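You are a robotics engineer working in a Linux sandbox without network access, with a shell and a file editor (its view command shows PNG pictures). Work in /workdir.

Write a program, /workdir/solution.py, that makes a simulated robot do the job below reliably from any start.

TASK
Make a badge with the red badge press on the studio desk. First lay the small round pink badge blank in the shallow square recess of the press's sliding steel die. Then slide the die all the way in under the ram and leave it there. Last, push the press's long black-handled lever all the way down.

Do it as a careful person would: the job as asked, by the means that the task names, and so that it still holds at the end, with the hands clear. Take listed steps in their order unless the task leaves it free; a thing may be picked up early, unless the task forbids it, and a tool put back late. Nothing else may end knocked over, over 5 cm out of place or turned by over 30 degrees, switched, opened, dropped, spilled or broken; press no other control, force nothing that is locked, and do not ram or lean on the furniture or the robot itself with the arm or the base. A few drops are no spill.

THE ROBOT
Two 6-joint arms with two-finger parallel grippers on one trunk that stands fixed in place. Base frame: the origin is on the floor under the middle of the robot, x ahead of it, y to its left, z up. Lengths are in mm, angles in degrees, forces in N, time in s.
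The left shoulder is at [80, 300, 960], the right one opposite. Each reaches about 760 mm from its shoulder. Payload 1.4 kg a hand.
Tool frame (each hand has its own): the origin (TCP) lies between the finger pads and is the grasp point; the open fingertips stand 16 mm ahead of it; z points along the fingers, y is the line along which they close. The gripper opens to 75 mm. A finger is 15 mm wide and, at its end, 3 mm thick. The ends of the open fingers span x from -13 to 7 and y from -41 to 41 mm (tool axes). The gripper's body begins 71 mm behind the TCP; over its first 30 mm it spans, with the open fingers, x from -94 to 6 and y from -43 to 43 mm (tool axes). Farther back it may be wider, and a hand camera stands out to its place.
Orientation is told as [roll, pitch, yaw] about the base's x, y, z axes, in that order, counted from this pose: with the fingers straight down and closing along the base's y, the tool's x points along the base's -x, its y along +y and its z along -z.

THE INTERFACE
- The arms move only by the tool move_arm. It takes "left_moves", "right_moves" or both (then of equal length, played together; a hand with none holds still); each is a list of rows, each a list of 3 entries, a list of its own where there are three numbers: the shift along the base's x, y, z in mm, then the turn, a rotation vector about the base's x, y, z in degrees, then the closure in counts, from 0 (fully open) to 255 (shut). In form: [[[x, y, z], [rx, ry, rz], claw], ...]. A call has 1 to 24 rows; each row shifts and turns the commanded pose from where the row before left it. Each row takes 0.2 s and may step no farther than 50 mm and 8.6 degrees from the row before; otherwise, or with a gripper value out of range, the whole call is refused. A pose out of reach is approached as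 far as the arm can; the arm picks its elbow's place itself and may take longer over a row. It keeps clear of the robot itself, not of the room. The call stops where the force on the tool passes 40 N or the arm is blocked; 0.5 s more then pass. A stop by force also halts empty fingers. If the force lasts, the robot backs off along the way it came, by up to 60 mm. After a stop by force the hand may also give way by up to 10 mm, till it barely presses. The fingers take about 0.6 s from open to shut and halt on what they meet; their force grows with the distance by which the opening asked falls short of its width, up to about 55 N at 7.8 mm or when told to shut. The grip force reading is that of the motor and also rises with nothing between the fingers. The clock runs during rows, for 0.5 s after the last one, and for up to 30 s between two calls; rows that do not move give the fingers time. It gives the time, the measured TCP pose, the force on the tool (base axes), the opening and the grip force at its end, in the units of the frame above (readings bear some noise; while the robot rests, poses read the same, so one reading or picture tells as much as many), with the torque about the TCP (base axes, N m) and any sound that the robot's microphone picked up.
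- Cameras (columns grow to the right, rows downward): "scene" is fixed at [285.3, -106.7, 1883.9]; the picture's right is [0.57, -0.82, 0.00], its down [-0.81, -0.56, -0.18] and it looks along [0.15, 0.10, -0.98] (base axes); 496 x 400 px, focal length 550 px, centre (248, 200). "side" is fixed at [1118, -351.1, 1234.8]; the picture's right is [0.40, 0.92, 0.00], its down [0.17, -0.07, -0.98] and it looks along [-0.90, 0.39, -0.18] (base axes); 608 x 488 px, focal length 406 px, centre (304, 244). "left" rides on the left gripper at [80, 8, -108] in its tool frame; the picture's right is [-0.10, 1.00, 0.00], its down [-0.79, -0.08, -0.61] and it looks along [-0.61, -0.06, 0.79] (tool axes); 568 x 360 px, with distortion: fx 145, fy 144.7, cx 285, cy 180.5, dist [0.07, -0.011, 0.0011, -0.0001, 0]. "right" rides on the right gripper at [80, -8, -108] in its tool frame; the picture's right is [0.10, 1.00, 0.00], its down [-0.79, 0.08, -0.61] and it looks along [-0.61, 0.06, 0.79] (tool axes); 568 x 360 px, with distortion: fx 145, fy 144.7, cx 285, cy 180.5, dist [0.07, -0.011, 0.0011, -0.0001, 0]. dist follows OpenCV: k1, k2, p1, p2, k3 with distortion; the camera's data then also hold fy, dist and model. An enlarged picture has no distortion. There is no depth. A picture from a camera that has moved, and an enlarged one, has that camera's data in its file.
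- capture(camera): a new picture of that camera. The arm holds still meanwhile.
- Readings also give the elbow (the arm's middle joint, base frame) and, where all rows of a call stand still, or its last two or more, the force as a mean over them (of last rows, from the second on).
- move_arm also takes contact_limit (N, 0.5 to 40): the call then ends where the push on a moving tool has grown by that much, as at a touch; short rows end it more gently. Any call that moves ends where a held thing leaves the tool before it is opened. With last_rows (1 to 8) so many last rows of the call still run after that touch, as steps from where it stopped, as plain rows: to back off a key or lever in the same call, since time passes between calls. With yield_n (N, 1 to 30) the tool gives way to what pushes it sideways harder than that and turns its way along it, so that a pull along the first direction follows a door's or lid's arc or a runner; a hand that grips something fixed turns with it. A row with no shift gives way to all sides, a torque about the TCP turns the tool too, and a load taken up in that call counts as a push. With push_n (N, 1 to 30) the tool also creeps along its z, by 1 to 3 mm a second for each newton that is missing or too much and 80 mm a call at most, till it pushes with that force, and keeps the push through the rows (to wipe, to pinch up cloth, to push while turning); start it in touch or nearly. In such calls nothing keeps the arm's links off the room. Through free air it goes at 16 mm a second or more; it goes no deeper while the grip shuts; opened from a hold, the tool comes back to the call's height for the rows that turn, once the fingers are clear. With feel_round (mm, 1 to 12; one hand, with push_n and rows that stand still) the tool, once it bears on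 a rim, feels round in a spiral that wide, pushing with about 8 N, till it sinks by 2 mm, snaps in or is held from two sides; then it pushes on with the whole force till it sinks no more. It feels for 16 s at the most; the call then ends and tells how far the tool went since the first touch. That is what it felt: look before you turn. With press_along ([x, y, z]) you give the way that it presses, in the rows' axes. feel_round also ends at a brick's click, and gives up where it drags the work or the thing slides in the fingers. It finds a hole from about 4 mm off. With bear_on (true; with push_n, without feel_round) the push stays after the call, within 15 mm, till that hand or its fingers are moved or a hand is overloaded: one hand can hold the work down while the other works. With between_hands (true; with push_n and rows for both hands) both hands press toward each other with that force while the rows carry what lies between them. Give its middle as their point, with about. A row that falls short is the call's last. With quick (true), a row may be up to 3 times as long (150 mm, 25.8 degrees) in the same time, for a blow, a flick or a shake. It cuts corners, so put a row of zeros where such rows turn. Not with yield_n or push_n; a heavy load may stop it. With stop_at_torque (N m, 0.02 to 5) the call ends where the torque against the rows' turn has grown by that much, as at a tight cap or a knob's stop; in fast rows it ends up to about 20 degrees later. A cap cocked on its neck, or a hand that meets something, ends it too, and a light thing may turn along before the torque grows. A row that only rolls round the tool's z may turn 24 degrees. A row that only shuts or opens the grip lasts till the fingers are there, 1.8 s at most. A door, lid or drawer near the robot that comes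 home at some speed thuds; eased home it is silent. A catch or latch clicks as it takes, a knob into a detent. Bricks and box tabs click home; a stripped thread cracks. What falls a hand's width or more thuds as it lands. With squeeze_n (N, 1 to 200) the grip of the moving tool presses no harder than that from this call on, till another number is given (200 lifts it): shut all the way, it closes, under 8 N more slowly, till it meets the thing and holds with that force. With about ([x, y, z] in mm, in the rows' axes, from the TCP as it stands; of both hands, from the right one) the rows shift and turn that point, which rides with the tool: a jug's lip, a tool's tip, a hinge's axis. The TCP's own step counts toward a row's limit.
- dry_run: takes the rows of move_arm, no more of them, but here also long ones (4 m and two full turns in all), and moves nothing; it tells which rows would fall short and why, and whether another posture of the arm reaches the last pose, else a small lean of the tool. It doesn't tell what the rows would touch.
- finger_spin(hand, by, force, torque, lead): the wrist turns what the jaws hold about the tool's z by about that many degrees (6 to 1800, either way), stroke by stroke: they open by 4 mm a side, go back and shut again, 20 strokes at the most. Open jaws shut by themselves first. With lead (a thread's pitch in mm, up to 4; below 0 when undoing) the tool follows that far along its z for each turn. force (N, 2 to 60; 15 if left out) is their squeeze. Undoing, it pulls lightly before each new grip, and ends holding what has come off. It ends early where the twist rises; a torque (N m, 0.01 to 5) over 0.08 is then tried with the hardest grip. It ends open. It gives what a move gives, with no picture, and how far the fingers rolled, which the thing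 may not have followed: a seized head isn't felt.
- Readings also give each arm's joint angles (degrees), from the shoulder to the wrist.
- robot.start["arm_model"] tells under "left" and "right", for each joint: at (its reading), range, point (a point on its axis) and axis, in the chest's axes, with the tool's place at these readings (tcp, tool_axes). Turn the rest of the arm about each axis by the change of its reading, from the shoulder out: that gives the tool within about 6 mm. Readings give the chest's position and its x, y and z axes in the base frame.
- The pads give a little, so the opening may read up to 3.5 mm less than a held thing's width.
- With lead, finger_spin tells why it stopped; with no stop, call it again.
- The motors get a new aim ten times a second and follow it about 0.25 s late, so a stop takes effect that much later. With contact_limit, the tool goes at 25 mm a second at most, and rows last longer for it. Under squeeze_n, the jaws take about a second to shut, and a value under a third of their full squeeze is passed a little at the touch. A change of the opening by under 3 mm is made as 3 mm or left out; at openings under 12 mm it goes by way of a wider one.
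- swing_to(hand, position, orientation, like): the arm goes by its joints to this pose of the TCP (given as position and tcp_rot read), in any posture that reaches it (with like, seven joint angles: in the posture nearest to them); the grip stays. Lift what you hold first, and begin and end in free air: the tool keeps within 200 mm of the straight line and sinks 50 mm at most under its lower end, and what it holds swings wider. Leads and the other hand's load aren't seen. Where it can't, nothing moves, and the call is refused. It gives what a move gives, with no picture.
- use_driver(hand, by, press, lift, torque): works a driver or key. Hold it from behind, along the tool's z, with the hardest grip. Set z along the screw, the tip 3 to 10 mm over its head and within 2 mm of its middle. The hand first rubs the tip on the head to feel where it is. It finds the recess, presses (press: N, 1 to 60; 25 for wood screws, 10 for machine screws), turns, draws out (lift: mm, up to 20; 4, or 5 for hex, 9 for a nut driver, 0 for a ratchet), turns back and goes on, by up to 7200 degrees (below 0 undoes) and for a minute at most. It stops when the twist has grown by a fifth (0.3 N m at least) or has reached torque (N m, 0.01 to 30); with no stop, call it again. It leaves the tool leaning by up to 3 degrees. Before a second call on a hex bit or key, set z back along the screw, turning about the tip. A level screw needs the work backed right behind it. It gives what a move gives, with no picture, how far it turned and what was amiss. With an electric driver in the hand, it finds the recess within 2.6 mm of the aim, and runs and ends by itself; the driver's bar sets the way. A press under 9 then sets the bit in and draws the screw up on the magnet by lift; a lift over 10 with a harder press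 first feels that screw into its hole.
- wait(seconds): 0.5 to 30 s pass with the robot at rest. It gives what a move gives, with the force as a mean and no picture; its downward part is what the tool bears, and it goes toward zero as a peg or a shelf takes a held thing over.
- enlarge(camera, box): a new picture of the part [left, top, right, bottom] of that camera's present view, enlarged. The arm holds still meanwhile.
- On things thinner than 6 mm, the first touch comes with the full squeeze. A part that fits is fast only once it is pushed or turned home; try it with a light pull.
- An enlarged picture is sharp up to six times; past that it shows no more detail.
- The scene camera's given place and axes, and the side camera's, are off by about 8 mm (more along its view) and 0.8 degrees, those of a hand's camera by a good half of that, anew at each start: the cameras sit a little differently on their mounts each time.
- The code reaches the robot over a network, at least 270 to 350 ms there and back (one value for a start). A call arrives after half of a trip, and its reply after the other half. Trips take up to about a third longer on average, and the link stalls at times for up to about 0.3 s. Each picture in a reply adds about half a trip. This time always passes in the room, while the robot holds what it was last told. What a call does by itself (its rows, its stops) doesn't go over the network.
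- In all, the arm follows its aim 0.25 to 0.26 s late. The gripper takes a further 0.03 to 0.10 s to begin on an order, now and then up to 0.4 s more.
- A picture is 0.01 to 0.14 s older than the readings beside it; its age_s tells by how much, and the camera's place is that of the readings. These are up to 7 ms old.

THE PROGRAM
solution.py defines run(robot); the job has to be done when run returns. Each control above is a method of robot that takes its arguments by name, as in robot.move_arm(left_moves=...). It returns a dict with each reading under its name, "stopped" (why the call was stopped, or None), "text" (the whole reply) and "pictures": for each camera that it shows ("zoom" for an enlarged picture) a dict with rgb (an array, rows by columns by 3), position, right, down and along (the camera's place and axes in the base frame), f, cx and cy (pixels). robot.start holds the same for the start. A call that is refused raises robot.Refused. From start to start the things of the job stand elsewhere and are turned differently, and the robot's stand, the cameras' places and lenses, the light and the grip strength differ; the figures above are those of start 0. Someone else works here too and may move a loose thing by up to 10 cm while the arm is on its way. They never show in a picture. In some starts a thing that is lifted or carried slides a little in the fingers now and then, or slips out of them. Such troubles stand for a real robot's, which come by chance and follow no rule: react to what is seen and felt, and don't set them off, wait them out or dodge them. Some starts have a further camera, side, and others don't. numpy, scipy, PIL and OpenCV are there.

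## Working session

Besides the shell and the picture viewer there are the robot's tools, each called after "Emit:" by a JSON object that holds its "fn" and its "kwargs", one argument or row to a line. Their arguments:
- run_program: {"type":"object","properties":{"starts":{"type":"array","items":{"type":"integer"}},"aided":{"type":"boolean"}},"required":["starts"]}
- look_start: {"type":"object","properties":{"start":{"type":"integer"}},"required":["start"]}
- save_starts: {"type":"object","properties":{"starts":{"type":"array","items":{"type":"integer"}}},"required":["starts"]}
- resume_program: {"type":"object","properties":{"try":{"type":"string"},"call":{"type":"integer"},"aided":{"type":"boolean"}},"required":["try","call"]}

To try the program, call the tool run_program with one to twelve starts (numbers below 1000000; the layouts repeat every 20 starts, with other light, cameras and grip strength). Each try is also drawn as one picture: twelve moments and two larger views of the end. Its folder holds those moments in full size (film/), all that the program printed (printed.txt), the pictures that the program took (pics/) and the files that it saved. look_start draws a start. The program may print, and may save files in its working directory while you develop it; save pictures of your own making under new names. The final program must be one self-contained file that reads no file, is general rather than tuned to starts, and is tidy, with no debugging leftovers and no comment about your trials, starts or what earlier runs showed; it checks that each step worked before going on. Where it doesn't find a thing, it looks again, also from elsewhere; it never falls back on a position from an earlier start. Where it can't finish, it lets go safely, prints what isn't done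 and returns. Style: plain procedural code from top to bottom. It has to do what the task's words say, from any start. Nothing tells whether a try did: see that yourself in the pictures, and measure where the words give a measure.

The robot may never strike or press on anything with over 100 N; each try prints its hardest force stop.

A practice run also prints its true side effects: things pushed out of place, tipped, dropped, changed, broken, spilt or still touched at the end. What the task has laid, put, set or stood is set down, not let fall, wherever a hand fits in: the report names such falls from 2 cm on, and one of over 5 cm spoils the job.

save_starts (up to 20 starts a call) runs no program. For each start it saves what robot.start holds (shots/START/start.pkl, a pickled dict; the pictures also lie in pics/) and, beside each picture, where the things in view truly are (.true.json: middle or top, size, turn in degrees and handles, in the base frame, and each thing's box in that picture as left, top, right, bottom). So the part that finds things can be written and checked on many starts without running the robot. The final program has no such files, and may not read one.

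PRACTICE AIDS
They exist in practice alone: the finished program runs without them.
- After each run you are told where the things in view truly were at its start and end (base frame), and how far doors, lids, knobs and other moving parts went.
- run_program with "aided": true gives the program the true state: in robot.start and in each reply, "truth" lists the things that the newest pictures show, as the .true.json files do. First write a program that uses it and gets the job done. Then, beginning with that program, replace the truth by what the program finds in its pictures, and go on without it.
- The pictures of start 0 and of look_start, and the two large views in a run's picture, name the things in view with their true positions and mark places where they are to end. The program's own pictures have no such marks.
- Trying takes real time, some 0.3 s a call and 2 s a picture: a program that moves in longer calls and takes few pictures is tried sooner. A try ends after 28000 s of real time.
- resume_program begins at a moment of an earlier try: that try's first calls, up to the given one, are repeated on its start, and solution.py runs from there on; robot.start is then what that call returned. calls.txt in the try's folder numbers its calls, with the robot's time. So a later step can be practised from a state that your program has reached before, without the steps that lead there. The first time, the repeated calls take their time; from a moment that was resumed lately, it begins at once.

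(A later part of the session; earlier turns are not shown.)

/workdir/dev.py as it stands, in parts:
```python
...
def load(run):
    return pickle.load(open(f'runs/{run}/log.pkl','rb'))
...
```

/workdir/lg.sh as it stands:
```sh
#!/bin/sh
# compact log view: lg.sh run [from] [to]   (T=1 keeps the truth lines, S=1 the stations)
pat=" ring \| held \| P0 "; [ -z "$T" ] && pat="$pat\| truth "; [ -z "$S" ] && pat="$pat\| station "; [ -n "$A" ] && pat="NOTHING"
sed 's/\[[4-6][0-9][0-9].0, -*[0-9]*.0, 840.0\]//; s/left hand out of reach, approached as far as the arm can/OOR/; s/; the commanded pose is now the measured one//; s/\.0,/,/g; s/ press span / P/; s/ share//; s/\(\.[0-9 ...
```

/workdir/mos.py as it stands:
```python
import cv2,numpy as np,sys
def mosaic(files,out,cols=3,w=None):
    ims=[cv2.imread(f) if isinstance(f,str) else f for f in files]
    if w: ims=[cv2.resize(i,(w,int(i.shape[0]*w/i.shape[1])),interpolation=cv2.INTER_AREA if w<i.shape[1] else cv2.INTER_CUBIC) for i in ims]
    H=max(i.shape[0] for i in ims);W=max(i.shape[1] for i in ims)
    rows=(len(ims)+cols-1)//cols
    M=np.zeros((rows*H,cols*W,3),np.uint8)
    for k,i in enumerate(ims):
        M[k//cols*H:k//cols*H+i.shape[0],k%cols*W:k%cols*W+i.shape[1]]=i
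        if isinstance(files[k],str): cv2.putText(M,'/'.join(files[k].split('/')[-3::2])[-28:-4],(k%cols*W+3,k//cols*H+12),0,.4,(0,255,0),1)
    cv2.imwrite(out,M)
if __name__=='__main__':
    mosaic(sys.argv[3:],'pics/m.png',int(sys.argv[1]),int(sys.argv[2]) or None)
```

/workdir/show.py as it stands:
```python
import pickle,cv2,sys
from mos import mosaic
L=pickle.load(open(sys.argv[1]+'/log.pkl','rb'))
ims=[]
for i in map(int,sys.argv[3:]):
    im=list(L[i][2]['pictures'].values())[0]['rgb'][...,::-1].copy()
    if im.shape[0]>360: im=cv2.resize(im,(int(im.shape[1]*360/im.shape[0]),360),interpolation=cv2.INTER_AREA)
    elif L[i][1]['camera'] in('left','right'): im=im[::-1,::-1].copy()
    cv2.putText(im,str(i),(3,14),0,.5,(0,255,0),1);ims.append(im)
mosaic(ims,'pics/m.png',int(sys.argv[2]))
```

Emit:
{"fn": "run_program", "kwargs": {
  "starts": [205,204,251,212,217,206],
  "aided": true
}}

```text
start 205: the program ran to its end; ended at 142 s after 116 calls; force stops 0; side effects: badger die was not taken as far as it goes; picture: runs/031_start205/film.png
truly, at the start (base frame, mm): badge blank middle [549.0, 150.0, 747.0], turned -34.0 degrees; badge press die cup top [502.0, -78.0, 782.0], turned -135.0 degrees; badge press die middle [499.0, -75.0, 774.0], slid to 0.0 (shut 0.0, open 115.0); badge press lever middle [558.0, -133.0, 1084.0], turned to -0.0 degrees (shut 0.0, open 55.0); plectrum middle [354.0, -126.0, 746.0], turned -135.0 degrees; badge press ram middle [583.0, -159.0, 845.0], slid to 0.0 (shut 0.0, open 29.0); badge press middle [559.0, -134.0, 840.0], turned -135.0 degrees; near monitor speaker middle [799.0, 279.0, 960.0], turned -14.0 degrees; speaker wedge middle [793.0, 254.0, 781.0], turned -14.0 degrees; space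 bar middle [768.0, -474.0, 764.0], slid to -0.0 (shut 0.0, open 2.0); keyboard pitch wheel middle [752.0, -56.0, 804.0], turned to -0.0 degrees (shut -40.0, open 40.0); keyboard modulation wheel middle [767.0, -71.0, 804.0], turned to -0.0 degrees (shut -40.0, open 40.0); c two key middle [784.0, -93.0, 798.0], slid to -0.0 (shut 0.0, open 9.0); d two key middle [796.0, -116.0, 798.0], slid to -0.0 (shut 0.0, open 9.0)
truly, at the end (base frame, mm): badge blank middle [546.0, 5.0, 756.0], turned -35.0 degrees; badge press die cup top [502.0, -78.0, 782.0], turned -135.0 degrees; badge press die middle [499.0, -75.0, 774.0], slid to 0.0 (shut 0.0, open 115.0); badge press lever middle [558.0, -133.0, 1084.0], turned to -0.0 degrees (shut 0.0, open 55.0); badge press ram middle [583.0, -159.0, 845.0], slid to 0.0 (shut 0.0, open 29.0); badge press middle [559.0, -134.0, 840.0], turned -135.0 degrees; plectrum middle [354.0, -126.0, 746.0], turned -135.0 degrees; keyboard pitch wheel middle [752.0, -56.0, 804.0], turned to -0.0 degrees (shut -40.0, open 40.0); keyboard modulation wheel middle [767.0, -71.0, 804.0], turned to -0.0 degrees (shut -40.0, open 40.0); c two key middle [784.0, -93.0, 798.0], slid to -0.0 (shut 0.0, open 9.0); d two key middle [796.0, -116.0, 798.0], slid to -0.0 (shut 0.0, open 9.0); c sharp two key middle [815.0, -81.0, 804.0], slid to -0.0 (shut 0.0, open 9.0); e two key middle [819.0, -129.0, 798.0], slid to -0.0 (shut 0.0, open 9.0); d sharp two key middle [832.0, -98.0, 804.0], slid to -0.0 (shut 0.0, open 9.0); f two key middle [834.0, -143.0, 798.0], slid to -0.0 (shut 0.0, open 9.0); g two key middle [846.0, -166.0, 798.0], slid to -0.0 (shut 0.0, open 9.0)
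truly, parts that move: badge press die slides from 0 (shut) to 115 (open) mm: 0 at the start, 0 to 0 on the way, 0 at the end; badge press lever turns from 0 (shut) to 55 (open) degrees: -0 at the start, -0 to -0 on the way, -0 at the end; badge press ram slides from 0 (shut) to 29 (open) mm: 0 at the start, 0 to 0 on the way, 0 at the end; space bar slides from 0 (shut) to 2 (open) mm: -0 at the start, -0 to -0 on the way, -0 at the end; keyboard pitch wheel turns from -40 (shut) to 40 (open) degrees: -0 at the start, -0 to -0 on the way, -0 at the end; keyboard modulation wheel turns from -40 (shut) to 40 (open) degrees: -0 at the start, -0 to -0 on the way, -0 at the end; c two key slides from 0 (shut) to 9 (open) mm: -0 at the start, -0 to -0 on the way, -0 at the end; d two key slides from 0 (shut) to 9 (open) mm: -0 at the start, -0 to -0 on the way, -0 at the end
Not done: laying the blank in the recess, sliding the die in, pushing the lever down (the blank was not found).

start 204: the program ran to its end; ended at 240 s after 158 calls; force stops 0; side effects: none; picture: runs/031_start204/film.png
truly, at the start (base frame, mm): badge blank middle [513.0, 114.0, 747.0], turned -107.0 degrees; badge press die cup top [537.0, -113.0, 782.0], turned -135.0 degrees; badge press die middle [534.0, -110.0, 774.0], slid to 0.0 (shut 0.0, open 115.0); badge press lever middle [593.0, -169.0, 1084.0], turned to -0.0 degrees (shut 0.0, open 55.0); plectrum middle [389.0, -162.0, 746.0], turned -135.0 degrees; badge press ram middle [619.0, -194.0, 845.0], slid to 0.0 (shut 0.0, open 29.0); badge press middle [594.0, -170.0, 840.0], turned -135.0 degrees; near monitor speaker middle [834.0, 244.0, 960.0], turned -14.0 degrees
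truly, at the end (base frame, mm): badge blank middle [618.0, -195.0, 784.0], turned -179.0 degrees; badge press die cup top [619.0, -194.0, 782.0], turned -135.0 degrees; badge press die middle [616.0, -191.0, 774.0], slid to 115.0 (shut 0.0, open 115.0); badge press lever middle [593.0, -169.0, 1084.0], turned to -0.0 degrees (shut 0.0, open 55.0); badge press ram middle [619.0, -194.0, 845.0], slid to 0.0 (shut 0.0, open 29.0); badge press middle [594.0, -170.0, 840.0], turned -135.0 degrees; plectrum middle [389.0, -162.0, 746.0], turned -135.0 degrees; keyboard pitch wheel middle [787.0, -91.0, 804.0], turned to -0.0 degrees (shut -40.0, open 40.0); keyboard modulation wheel middle [802.0, -106.0, 804.0], turned to -0.0 degrees (shut -40.0, open 40.0); c two key middle [819.0, -129.0, 798.0], slid to -0.0 (shut 0.0, open 9.0); d two key middle [832.0, -152.0, 798.0], slid to -0.0 (shut 0.0, open 9.0); c sharp two key middle [850.0, -116.0, 804.0], slid to -0.0 (shut 0.0, open 9.0)
truly, parts that move: badge press die slides from 0 (shut) to 115 (open) mm: 0 at the start, 0 to 115 on the way, 115 at the end; badge press lever turns from 0 (shut) to 55 (open) degrees: -0 at the start, -0 to 51.2 on the way, -0 at the end; badge press ram slides from 0 (shut) to 29 (open) mm: 0 at the start, 0 to 27 on the way, 0 at the end; keyboard pitch wheel turns from -40 (shut) to 40 (open) degrees: -0 at the start, -0 to -0 on the way, -0 at the end; keyboard modulation wheel turns from -40 (shut) to 40 (open) degrees: -0 at the start, -0 to -0 on the way, -0 at the end; c two key slides from 0 (shut) to 9 (open) mm: -0 at the start, -0 to -0 on the way, -0 at the end; d two key slides from 0 (shut) to 9 (open) mm: -0 at the start, -0 to -0 on the way, -0 at the end; c sharp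 two key slides from 0 (shut) to 9 (open) mm: -0 at the start, -0 to -0 on the way, -0 at the end
Done: the blank lies in the recess, the die is in and the lever has been all the way down.

start 251: the program ran to its end; ended at 658 s after 463 calls; force stops 0; side effects: badger die was not taken as far as it goes; picture: runs/031_start251/film.png
truly, at the start (base frame, mm): badge blank middle [628.0, 181.0, 747.0], turned 128.0 degrees; badge press die cup top [573.0, -78.0, 782.0], turned -135.0 degrees; badge press die middle [570.0, -75.0, 774.0], slid to 0.0 (shut 0.0, open 115.0); badge press lever middle [628.0, -133.0, 1084.0], turned to -0.0 degrees (shut 0.0, open 55.0); plectrum middle [425.0, -126.0, 746.0], turned -135.0 degrees; badge press ram middle [654.0, -159.0, 845.0], slid to 0.0 (shut 0.0, open 29.0); badge press middle [629.0, -134.0, 840.0], turned -135.0 degrees
truly, at the end (base frame, mm): badge blank middle [603.0, -31.0, 768.0], turned 128.0 degrees; badge press die cup top [587.0, -92.0, 782.0], turned -135.0 degrees; badge press die middle [584.0, -89.0, 774.0], slid to 20.2 (shut 0.0, open 115.0); badge press lever middle [628.0, -133.0, 1084.0], turned to -0.0 degrees (shut 0.0, open 55.0); badge press ram middle [654.0, -159.0, 845.0], slid to 0.0 (shut 0.0, open 29.0); plectrum middle [425.0, -126.0, 746.0], turned -135.0 degrees; badge press middle [629.0, -134.0, 840.0], turned -135.0 degrees; keyboard pitch wheel middle [822.0, -56.0, 804.0], turned to -0.0 degrees (shut -40.0, open 40.0); keyboard modulation wheel middle [837.0, -71.0, 804.0], turned to -0.0 degrees (shut -40.0, open 40.0); c two key middle [855.0, -93.0, 798.0], slid to -0.0 (shut 0.0, open 9.0); d two key middle [867.0, -116.0,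 798.0], slid to -0.0 (shut 0.0, open 9.0); c sharp two key middle [886.0, -81.0, 804.0], slid to -0.0 (shut 0.0, open 9.0); e two key middle [890.0, -129.0, 798.0], slid to -0.0 (shut 0.0, open 9.0); d sharp two key middle [902.0, -98.0, 804.0], slid to -0.0 (shut 0.0, open 9.0); f two key middle [904.0, -143.0, 798.0], slid to -0.0 (shut 0.0, open 9.0); g two key middle [917.0, -166.0, 798.0], slid to -0.0 (shut 0.0, open 9.0)
truly, parts that move: badge press die slides from 0 (shut) to 115 (open) mm: 0 at the start, 0 to 20.3 on the way, 20.2 at the end; badge press lever turns from 0 (shut) to 55 (open) degrees: -0 at the start, -0 to -0 on the way, -0 at the end; badge press ram slides from 0 (shut) to 29 (open) mm: 0 at the start, 0 to 0 on the way, 0 at the end; keyboard pitch wheel turns from -40 (shut) to 40 (open) degrees: -0 at the start, -0 to -0 on the way, -0 at the end; keyboard modulation wheel turns from -40 (shut) to 40 (open) degrees: -0 at the start, -0 to -0 on the way, -0 at the end; c two key slides from 0 (shut) to 9 (open) mm: -0 at the start, -0 to -0 on the way, -0 at the end; d two key slides from 0 (shut) to 9 (open) mm: -0 at the start, -0 to -0 on the way, -0 at the end; c sharp two key slides from 0 (shut) to 9 (open) mm: -0 at the start, -0 to -0 on the way, -0 at the end
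Not done: laying the blank in the recess, sliding the die in, pushing the lever down (the blank was not found).

start 212: the program ran to its end; ended at 138 s after 104 calls; force stops 0; side effects: badger die was not taken as far as it goes; picture: runs/031_start212/film.png
truly, at the start (base frame, mm): badge blank middle [562.0, 6.0, 747.0], turned -161.0 degrees; badge press die cup top [467.0, -113.0, 782.0], turned -135.0 degrees; badge press die middle [463.0, -110.0, 774.0], slid to 0.0 (shut 0.0, open 115.0); badge press lever middle [522.0, -169.0, 1084.0], turned to -0.0 degrees (shut 0.0, open 55.0); badge press ram middle [548.0, -194.0, 845.0], slid to 0.0 (shut 0.0, open 29.0); badge press middle [523.0, -170.0, 840.0], turned -135.0 degrees; plectrum middle [319.0, -162.0, 746.0], turned -135.0 degrees; near monitor speaker middle [764.0, 244.0, 960.0], turned -14.0 degrees; speaker wedge middle [757.0, 218.0, 781.0], turned -14.0 degrees; keyboard pitch wheel middle [716.0, -91.0, 804.0], turned to -0.0 degrees (shut -40.0, open 40.0); keyboard modulation wheel middle [731.0, -106.0, 804.0], turned to -0.0 degrees (shut -40.0, open 40.0); c two key middle [748.0, -129.0, 798.0], slid to -0.0 (shut 0.0, open 9.0); d two key middle [761.0, -152.0, 798.0], slid to -0.0 (shut 0.0, open 9.0); e two key middle [784.0, -164.0, 798.0], slid to -0.0 (shut 0.0, open 9.0); f two key middle [798.0, -178.0, 798.0], slid to -0.0 (shut 0.0, open 9.0); c sharp two key middle [780.0, -116.0, 804.0], slid to -0.0 (shut 0.0, open 9.0)
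truly, at the end (base frame, mm): badge blank middle [517.0, -65.0, 763.0], turned 108.0 degrees; badge press die cup top [467.0, -113.0, 782.0], turned -135.0 degrees; badge press die middle [463.0, -110.0, 774.0], slid to 0.0 (shut 0.0, open 115.0); badge press lever middle [522.0, -169.0, 1084.0], turned to -0.0 degrees (shut 0.0, open 55.0); badge press ram middle [548.0, -194.0, 845.0], slid to 0.0 (shut 0.0, open 29.0); badge press middle [523.0, -170.0, 840.0], turned -135.0 degrees; keyboard pitch wheel middle [716.0, -91.0, 804.0], turned to -0.0 degrees (shut -40.0, open 40.0); plectrum middle [319.0, -162.0, 746.0], turned -135.0 degrees; keyboard modulation wheel middle [731.0, -106.0, 804.0], turned to -0.0 degrees (shut -40.0, open 40.0); c two key middle [748.0, -129.0, 798.0], slid to -0.0 (shut 0.0, open 9.0); d two key middle [761.0, -152.0, 798.0], slid to -0.0 (shut 0.0, open 9.0); c sharp two key middle [780.0, -116.0, 804.0], slid to -0.0 (shut 0.0, open 9.0); e two key middle [784.0, -164.0, 798.0], slid to -0.0 (shut 0.0, open 9.0); d sharp two key middle [796.0, -133.0, 804.0], slid to -0.0 (shut 0.0, open 9.0); f two key middle [798.0, -178.0, 798.0], slid to -0.0 (shut 0.0, open 9.0); g two key middle [811.0, -201.0, 798.0], slid to -0.0 (shut 0.0, open 9.0)
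truly, parts that move: badge press die slides from 0 (shut) to 115 (open) mm: 0 at the start, 0 to 0 on the way, 0 at the end; badge press lever turns from 0 (shut) to 55 (open) degrees: -0 at the start, -0 to -0 on the way, -0 at the end; badge press ram slides from 0 (shut) to 29 (open) mm: 0 at the start, 0 to 0 on the way, 0 at the end; keyboard pitch wheel turns from -40 (shut) to 40 (open) degrees: -0 at the start, -0 to -0 on the way, -0 at the end; keyboard modulation wheel turns from -40 (shut) to 40 (open) degrees: -0 at the start, -0 to -0 on the way, -0 at the end; c two key slides from 0 (shut) to 9 (open) mm: -0 at the start, -0 to -0 on the way, -0 at the end; d two key slides from 0 (shut) to 9 (open) mm: -0 at the start, -0 to -0 on the way, -0 at the end; e two key slides from 0 (shut) to 9 (open) mm: -0 at the start, -0 to -0 on the way, -0 at the end
Not done: laying the blank in the recess, sliding the die in, pushing the lever down (the blank was not found).

start 217: the program ran to its end; ended at 240 s after 159 calls; force stops 0; side effects: none; picture: runs/031_start217/film.png
truly, at the start (base frame, mm): badge blank middle [605.0, 119.0, 747.0], turned -177.0 degrees; badge press die cup top [573.0, -78.0, 782.0], turned -135.0 degrees; badge press die middle [570.0, -75.0, 774.0], slid to 0.0 (shut 0.0, open 115.0); badge press lever middle [628.0, -133.0, 1084.0], turned to -0.0 degrees (shut 0.0, open 55.0); plectrum middle [425.0, -126.0, 746.0], turned -135.0 degrees; badge press ram middle [654.0, -159.0, 845.0], slid to 0.0 (shut 0.0, open 29.0); badge press middle [629.0, -134.0, 840.0], turned -135.0 degrees
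truly, at the end (base frame, mm): badge blank middle [654.0, -159.0, 784.0], turned 152.0 degrees; badge press die cup top [654.0, -159.0, 782.0], turned -135.0 degrees; badge press die middle [651.0, -156.0, 774.0], slid to 115.0 (shut 0.0, open 115.0); badge press lever middle [629.0, -134.0, 1084.0], turned to -0.0 degrees (shut 0.0, open 55.0); badge press ram middle [654.0, -159.0, 845.0], slid to 0.0 (shut 0.0, open 29.0); badge press middle [629.0, -134.0, 840.0], turned -135.0 degrees; plectrum middle [425.0, -126.0, 746.0], turned -135.0 degrees; keyboard pitch wheel middle [822.0, -56.0, 804.0], turned to -0.0 degrees (shut -40.0, open 40.0); keyboard modulation wheel middle [837.0, -71.0, 804.0], turned to -0.0 degrees (shut -40.0, open 40.0); c two key middle [855.0, -93.0, 798.0], slid to -0.0 (shut 0.0, open 9.0)
truly, parts that move: badge press die slides from 0 (shut) to 115 (open) mm: 0 at the start, 0 to 115 on the way, 115 at the end; badge press lever turns from 0 (shut) to 55 (open) degrees: -0 at the start, -0 to 51.2 on the way, -0 at the end; badge press ram slides from 0 (shut) to 29 (open) mm: 0 at the start, 0 to 27 on the way, 0 at the end; keyboard pitch wheel turns from -40 (shut) to 40 (open) degrees: -0 at the start, -0 to -0 on the way, -0 at the end; keyboard modulation wheel turns from -40 (shut) to 40 (open) degrees: -0 at the start, -0 to -0 on the way, -0 at the end; c two key slides from 0 (shut) to 9 (open) mm: -0 at the start, -0 to -0 on the way, -0 at the end; d two key slides from 0 (shut) to 9 (open) mm: -0 at the start, -0 to -0 on the way, -0 at the end; c sharp two key slides from 0 (shut) to 9 (open) mm: -0 at the start, -0 to -0 on the way, -0 at the end
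Done: the blank lies in the recess, the die is in and the lever has been all the way down.

start 206: the program ran to its end; ended at 282 s after 217 calls; force stops 0; side effects: badger die was not taken as far as it goes; picture: runs/031_start206/film.png
truly, at the start (base frame, mm): badge blank middle [583.0, 89.0, 747.0], turned -159.0 degrees; badge press die cup top [537.0, -113.0, 782.0], turned -135.0 degrees; badge press die middle [534.0, -110.0, 774.0], slid to 0.0 (shut 0.0, open 115.0); badge press lever middle [593.0, -169.0, 1084.0], turned to -0.0 degrees (shut 0.0, open 55.0); plectrum middle [389.0, -162.0, 746.0], turned -135.0 degrees; badge press ram middle [619.0, -194.0, 845.0], slid to 0.0 (shut 0.0, open 29.0); badge press middle [594.0, -170.0, 840.0], turned -135.0 degrees; near monitor speaker middle [834.0, 244.0, 960.0], turned -14.0 degrees; keyboard pitch wheel middle [787.0, -91.0, 804.0], turned to -0.0 degrees (shut -40.0, open 40.0)
truly, at the end (base frame, mm): badge blank middle [581.0, -22.0, 747.0], turned -159.0 degrees; badge press die cup top [537.0, -113.0, 782.0], turned -135.0 degrees; badge press die middle [534.0, -110.0, 774.0], slid to 0.0 (shut 0.0, open 115.0); badge press lever middle [593.0, -169.0, 1084.0], turned to -0.0 degrees (shut 0.0, open 55.0); badge press ram middle [619.0, -194.0, 845.0], slid to 0.0 (shut 0.0, open 29.0); badge press middle [594.0, -170.0, 840.0], turned -135.0 degrees; keyboard pitch wheel middle [787.0, -91.0, 804.0], turned to -0.0 degrees (shut -40.0, open 40.0); keyboard modulation wheel middle [802.0, -106.0, 804.0], turned to -0.0 degrees (shut -40.0, open 40.0); plectrum middle [389.0, -162.0, 746.0], turned -135.0 degrees; c two key middle [819.0, -129.0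, 798.0], slid to -0.0 (shut 0.0, open 9.0); d two key middle [832.0, -152.0, 798.0], slid to -0.0 (shut 0.0, open 9.0); c sharp two key middle [850.0, -116.0, 804.0], slid to -0.0 (shut 0.0, open 9.0); d sharp two key middle [867.0, -133.0, 804.0], slid to -0.0 (shut 0.0, open 9.0); e two key middle [855.0, -164.0, 798.0], slid to -0.0 (shut 0.0, open 9.0); speaker wedge middle [828.0, 218.0, 781.0], turned -14.0 degrees; keyboard rec button middle [914.0, -54.0, 814.0], slid to -0.0 (shut 0.0, open 2.0)
truly, parts that move: badge press die slides from 0 (shut) to 115 (open) mm: 0 at the start, 0 to 0 on the way, 0 at the end; badge press lever turns from 0 (shut) to 55 (open) degrees: -0 at the start, -0 to -0 on the way, -0 at the end; badge press ram slides from 0 (shut) to 29 (open) mm: 0 at the start, 0 to 0 on the way, 0 at the end; keyboard pitch wheel turns from -40 (shut) to 40 (open) degrees: -0 at the start, -0 to -0 on the way, -0 at the end; keyboard modulation wheel turns from -40 (shut) to 40 (open) degrees: -0 at the start, -0 to -0 on the way, -0 at the end; c two key slides from 0 (shut) to 9 (open) mm: -0 at the start, -0 to -0 on the way, -0 at the end; d two key slides from 0 (shut) to 9 (open) mm: -0 at the start, -0 to -0 on the way, -0 at the end; c sharp two key slides from 0 (shut) to 9 (open) mm: -0 at the start, -0 to -0 on the way, -0 at the end
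Not done: laying the blank in the recess, sliding the die in, pushing the lever down (the blank does not come to lie in the recess).
```

```bash
cd /workdir; for s in 205 212; do echo == $s; n=$(grep DROP runs/031_start$s/out.txt | cut -d' ' -f1 | tr -d '#'); A=1 ./lg.sh 031_start$s $n $((n+32)); done
```

```text
== 205
#32 ring [551.0 147.5 767.4] [0.5 -0.3] 1.00
#32 held [-3.4 0.0 -3.1] [0.5 -0.3] 36.90
#32 DROP at [-110, 88, 42]
#33   truth 50.2 [550, 4, 804.0] 1 0.0 -0.0 
#34   truth 51.2 [543, 2, 791.0] 1 0.0 -0.0 
#35   truth 52.5 [546, 5, 756.0] 28 0.0 -0.0 
#39 blank afar left [506.5 -56.9 739.2] 0.17
#40 blank afar left [576.0 -20.1 737.7] 0.37
#41 blank afar left [526.9 -174.0 772.8] 0.11
#43 blank afar scene [452.9 -70.0 519.0] 0.28
#44 blank afar scene [491.0 -33.6 569.1] 0.31
#45 blank afar scene [400.9 -139.0 1437.6] 0.20
#47 blank afar side [431.7 -84.8 628.6] 0.00
#48 blank afar side [423.2 35.2 672.3] 0.34
#49 blank afar side [400.6 43.1 653.7] 0.40
#51 blank afar left [504.6 -55.0 738.5] 0.23
#52 blank afar left [574.5 -18.7 736.6] 0.38
#53 blank afar left [458.9 -57.4 831.6] 0.00
#55 blank afar scene [452.8 -70.2 521.4] 0.30
#56 blank afar scene [491.1 -33.6 568.3] 0.31
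#57 blank afar scene [404.8 -134.0 1370.6] 0.19
#59 blank afar side [478.8 -112.9 660.7] 0.00
#60 blank afar side [408.7 47.3 657.3] 0.45
#61 blank afar side [396.0 44.7 650.2] 0.40
#63 travel [-547.6 134.0 155.0] miss [-4.4 -0.5 -0.4] elbow 139.60
#64 afar [544.3 -167.0 744.3] 0.92
== 212
#28 ring [562.3 -3.5 769.4] [0.4 -0.1] 1.00
#28 held [-2.3 -0.5 -3.1] [0.4 -0.1] 37.10
#28 DROP at [-90, 30, 57]
#29   truth 43.5 [488, -87, 820.0] 2 0.0 -0.0 
#30   truth 44.4 [478, -88, 805.0] 0 0.0 -0.0 
#31   truth 45.4 [479, -85, 799.0] 1 0.0 -0.0 
#32   truth 46.4 [481, -86, 799.0] 1 0.0 -0.0 
#33   truth 47.6 [497, -66, 785.0] 118 0.0 -0.0 
#34   truth 48.6 [517, -65, 763.0] 180 0.0 -0.0 
#37 blank afar left [653.7 -322.5 736.9] 0.27
#38 blank afar left [530.0 -460.5 777.3] 0.00
#39 blank afar left [441.2 -99.2 755.2] 0.19
#41 blank afar scene [442.4 -94.7 600.3] 0.33
#42 blank afar scene [494.4 -56.2 539.5] 0.22
#43 blank afar scene [440.2 -95.1 611.7] 0.29
#45 blank afar side [230.8 -86.1 557.7] 0.00
#46 blank afar side [425.0 -126.2 679.8] 0.26
#47 blank afar side [368.1 -243.3 597.8] 0.00
#49 blank afar left [566.7 -229.0 704.2] 0.00
#50 blank afar left [670.8 -585.9 834.9] 0.27
#51 blank afar left [683.5 -617.5 830.5] 0.37
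#53 blank afar scene [443.0 -94.6 597.2] 0.32
#54 blank afar scene [431.6 -83.4 747.2] 0.33
#55 blank afar scene [441.5 -94.8 605.3] 0.31
#57 blank afar side [230.8 -86.1 557.7] 0.00
#58 blank afar side [410.6 -123.9 670.3] 0.28
#59 blank afar side [366.9 -254.7 604.0] 0.00
```

```bash
cd /workdir && for s in 206 251; do echo == $s; n=$(grep DROP runs/031_start$s/out.txt | cut -d' ' -f1 | tr -d '#'); T=1 ./lg.sh 031_start$s $n $((n+62)); done
```

```text
== 206
#32 DROP at [-115, 100, 34]
#33   truth 52.2 [584, -18, 798.0] 1 0.0 -0.0 
#34   truth 53.3 [581, -18, 780.0] 1 0.0 -0.0 
#35   truth 55.0 [581, -22, 747.0] 0 0.0 -0.0 
#39 blank afar left [582.2 -31.0 757.2] 1.00
#39 turn 40.0 pitch 42.0 margin 8.0 room -0.3 100.00
#41 travel [-121.9 82.3 98.5] miss [2.6 -3.4 6.1] elbow 47.80
#43 seat [-34.8 95.1 -35.8] tilt 0.12
#43 turn 50.0 pitch 42.0 margin 6.0 room 0.7 100.00
#50 blank afar left [646.2 -241.6 792.3] 0.00
#51 blank afar left [678.6 12.3 701.7] 0.27
#52 blank afar left [845.8 -256.6 768.6] 0.00
#54 blank afar scene [562.2 -167.8 647.7] 0.18
#55 blank afar scene [486.2 -93.9 644.8] 0.29
#56 blank afar scene [485.3 -93.1 635.2] 0.15
#58 blank afar side [587.7 -17.1 751.8] 0.84
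#58 turn 20.0 pitch 42.0 margin 8.0 room -0.3 100.00
#59 travel [-132.6 92.6 98.5] miss [0.9 -0.2 -0.7] elbow 65.00
#61 seat [-33.9 95.7 -36.0] tilt 0.07
#61 turn 50.0 pitch 44.0 margin 6.0 room 0.0 100.00
#69 blank afar left [788.9 -278.9 795.5] 0.00
#70 blank afar left [612.1 -57.0 725.1] 0.17
#71 blank afar left [494.5 -111.6 766.0] 0.00
#73 blank afar scene [562.6 -168.4 630.6] 0.18
#74 blank afar scene [484.2 -92.8 571.9] 0.31
#75 blank afar scene [486.0 -94.4 696.3] 0.27
#77 blank afar side [587.5 -17.0 751.5] 0.86
#77 turn 20.0 pitch 42.0 margin 8.0 room -0.3 100.00
#78 travel [-132.6 92.6 98.5] miss [1.2 -1.6 6.3] elbow 64.20
#80 seat [-33.7 95.8 -35.7] tilt 0.15
#80 turn 50.0 pitch 44.0 margin 6.0 room 0.2 100.00
#88 blank afar left [463.3 -89.6 792.2] 0.00
#89 blank afar left [567.6 -62.3 758.2] 0.22
#90 blank afar left [978.8 47.2 760.0] 0.00
#92 blank afar scene [561.2 -165.7 704.3] 0.20
#93 blank afar scene [487.4 -94.1 674.2] 0.30
#94 blank afar scene [485.6 -93.0 655.9] 0.21
== 251
#26 DROP at [-95, 52, 56]
#27   truth 44.2 [602, -35, 816.0] 0 0.0 -0.0 
#28   truth 45.3 [599, -35, 802.0] 1 0.0 -0.0 
#29   truth 46.6 [603, -31, 768.0] 16 0.0 -0.0 
#33 blank afar left [649.3 -39.2 745.0] 0.49
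#34 blank afar left [531.7 -96.0 814.0] 0.00
#35 blank afar left [538.2 -74.4 744.9] 0.16
#37 blank afar scene [587.1 -109.1 595.6] 0.30
#38 blank afar scene [683.8 -145.4 823.3] 0.19
#39 blank afar scene [615.4 -193.1 648.4] 0.13
#41 blank afar side [579.0 -148.3 764.9] 0.38
#42 blank afar side [599.0 -39.2 765.9] 1.00
#42 turn 30.0 pitch 46.0 margin 6.0 room -7.9 57.49
#43 travel [-102.6 29.4 98.1] miss [0.3 -1.0 5.1] elbow 44.80
#47 blank afar left [569.9 -76.7 719.2] 0.00
#48 blank afar left [528.7 -58.7 764.4] 0.18
#49 blank afar left [661.6 -27.3 740.0] 0.53
#51 blank afar scene [599.7 -28.4 763.6] 0.80
#51 turn 0.0 pitch 44.0 margin 8.0 room -8.8 75.92
#52 travel [-111.7 49.6 98.3] miss [-1.0 -1.8 1.1] elbow 60.50
#54 seat [-12.1 55.4 -15.2] tilt 15.43
#54 turn 0.0 pitch 46.0 margin 8.0 room -4.2 74.53
#57   truth 78.5 [603, -31, 768.0] 16 0.1 -0.0 
#58 grasp error [1.7 -0.4 11.1] slope -0.2 trail [0.0 0.0 0.0] elbow 49.40
#59   truth 82.3 [603, -31, 768.0] 16 0.4 -0.0 
#60 grasp error [7.0 -3.9 10.5] slope -0.2 trail [-5.8 4.5 -10.2] elbow 49.90
#61   truth 85.9 [603, -31, 768.0] 16 1.3 -0.0 
#62 grasp error [0.5 -5.4 9.5] slope -0.5 trail [-3.9 6.5 -13.9] elbow 50.90
#63   truth 89.5 [603, -31, 768.0] 16 2.6 -0.0 
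#64 grasp error [1.5 -4.7 9.7] slope -0.4 trail [-4.7 6.6 -14.6] elbow 50.20
#65   truth 93.0 [603, -31, 768.0] 16 3.0 -0.0 
#66 grasp error [1.3 -4.3 10.3] slope 0.5 trail [-4.9 6.6 -14.8] elbow 51.10
#67   truth 96.7 [603, -31, 768.0] 16 3.8 -0.0 
#68 grasp error [1.5 -4.5 9.8] slope -0.3 trail [-5.0 6.5 -14.7] elbow 50.10
#69   truth 100.2 [603, -31, 768.0] 16 4.1 -0.0 
#70 grasp error [1.1 -4.4 10.0] slope -0.0 trail [-4.8 6.2 -14.5] elbow 50.40
#71   truth 103.8 [603, -31, 768.0] 16 5.1 -0.0 
#72 grasp error [0.4 -3.1 10.3] slope -0.0 trail [-4.6 5.0 -14.8] elbow 51.10
#73   truth 107.4 [603, -31, 768.0] 16 5.9 -0.0 
#74 grasp error [0.2 -2.5 10.6] slope 0.3 trail [-4.8 4.6 -15.1] elbow 51.10
#75   truth 109.0 [603, -31, 768.0] 16 6.0 -0.0 
#76   truth 110.4 [603, -31, 768.0] 16 5.6 -0.0 
#78 blank afar left [1086.9 -480.0 582.1] 0.00
#79 blank afar left [587.7 -16.5 777.6] 0.59
#80 blank afar left [756.0 -123.4 683.1] 0.00
#82 blank afar scene [656.9 2.5 1190.4] 0.15
#83 blank afar scene [682.6 18.1 1383.5] 0.24
#84 blank afar scene [529.0 -48.3 806.3] 0.28
#86 blank afar side [447.7 -184.7 652.9] 0.28
#87 blank afar side [599.6 -39.1 766.3] 1.00
#87 turn 20.0 pitch 46.0 margin 8.0 room -9.6 65.69
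#88 travel [-104.8 32.2 98.1] miss [-1.4 6.8 -1.3] elbow 54.80
```

```bash
cd /workdir && A=1 ./lg.sh 031_start205 64 90 | head -24; python3 show.py runs/031_start205 4 38 40 64 66 67 68 ; cp pics/m.png pics/m1.png; python3 show.py runs/031_start206 3 43 47 48 ; cp pics/m.png pics/m2.png; A=1 ./lg.sh 031_start206 42 49; python3 -c "
import pickle
L=pickle.load(open('runs/031_start206/log.pkl','rb'))
print([(i,L[i][0]) for i in range(42,50)])"
```

```text
#64 afar [544.3 -167.0 744.3] 0.92
#66 blank afar scene [453.4 -69.0 509.3] 0.30
#67 blank afar scene [408.6 -129.2 1306.4] 0.23
#68 blank afar scene [520.8 -40.1 835.5] 0.56
#70 blank afar side [431.4 38.8 674.2] 0.46
#71 blank afar side [562.3 -117.0 736.8] 0.17
#72 blank afar side [379.2 50.7 636.7] 0.41
#73 travel [-117.9 11.1 132.1] miss [0.9 -0.8 -3.0] elbow 67.80
#74 P10 0.8 slide 0.4 shift [-5.7 23.1 4.7] turn [-0.9 0.5 -0.0]
#76 blank afar left [531.0 -0.3 778.9] 0.46
#77 blank afar left [480.1 -142.1 697.0] 0.00
#78 blank afar left [512.0 -70.6 747.9] 0.14
#80 blank afar scene [411.2 -184.0 1448.7] 0.27
#81 blank afar scene [508.2 -158.4 770.1] 0.14
#82 blank afar scene [448.6 -174.9 1327.9] 0.12
#84 blank afar side [525.1 -109.6 705.0] 0.22
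#85 blank afar side [371.0 60.9 628.9] 0.50
#86 blank afar side [393.4 45.7 649.3] 0.40
#88 travel [-391.1 22.9 155.0] miss [-1.7 2.0 0.6] elbow 127.20
#89 afar [544.6 -166.9 743.4] 0.91
#42 P0 0.9 slide 0.8 shift [0.1 4.4 0.0] turn [-0.7 0.4 0.3]
#43 ring [582.5 -27.3 755.1] [0.0 -0.0] 0.87
#43 seat [-34.8 95.1 -35.8] tilt 0.12
#43 turn 50.0 pitch 42.0 margin 6.0 room 0.7 100.00
#46 ring [581.9 -27.2 754.7] [-0.0 -0.4] 0.47
[(42, 'enlarge'), (43, 'enlarge'), (44, 'move_arm'), (45, 'move_arm'), (46, 'enlarge'), (47, 'move_arm'), (48, 'move_arm'), (49, 'capture')]Traceback (most recent call last):
  File "/workdir/show.py", line 6, in <module>
    im=list(L[i][2]['pictures'].values())[0]['rgb'][...,::-1].copy()
       ~~~~~~~~~~~~~~~~~~~~~~~~~~~~~~~~~~^^^
IndexError: list index out of range
```

```bash
cd /workdir && python3 show.py runs/031_start205 4 38 40 64 68 76 && cp pics/m.png pics/m1.png; python3 show.py runs/031_start206 2 43 46 ; cp pics/m.png pics/m2.png; python3 show.py runs/031_start251 2 33 54; python3 - <<'EOF'
import cv2,numpy as np
a=[cv2.imread(f'pics/{n}.png') for n in('m1','m2','m')]
b=np.hstack([a[1][:360],a[2][:360]]); W=max(a[0].shape[1],b.shape[1])
pad=lambda x:np.pad(x,((0,0),(0,W-x.shape[1]),(0,0)))
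cv2.imwrite('pics/m.png',cv2.resize(np.vstack([pad(a[0]),pad(b)]),None,fx=.8,fy=.8,interpolation=cv2.INTER_AREA))
EOF
```

```text
(no output)
```

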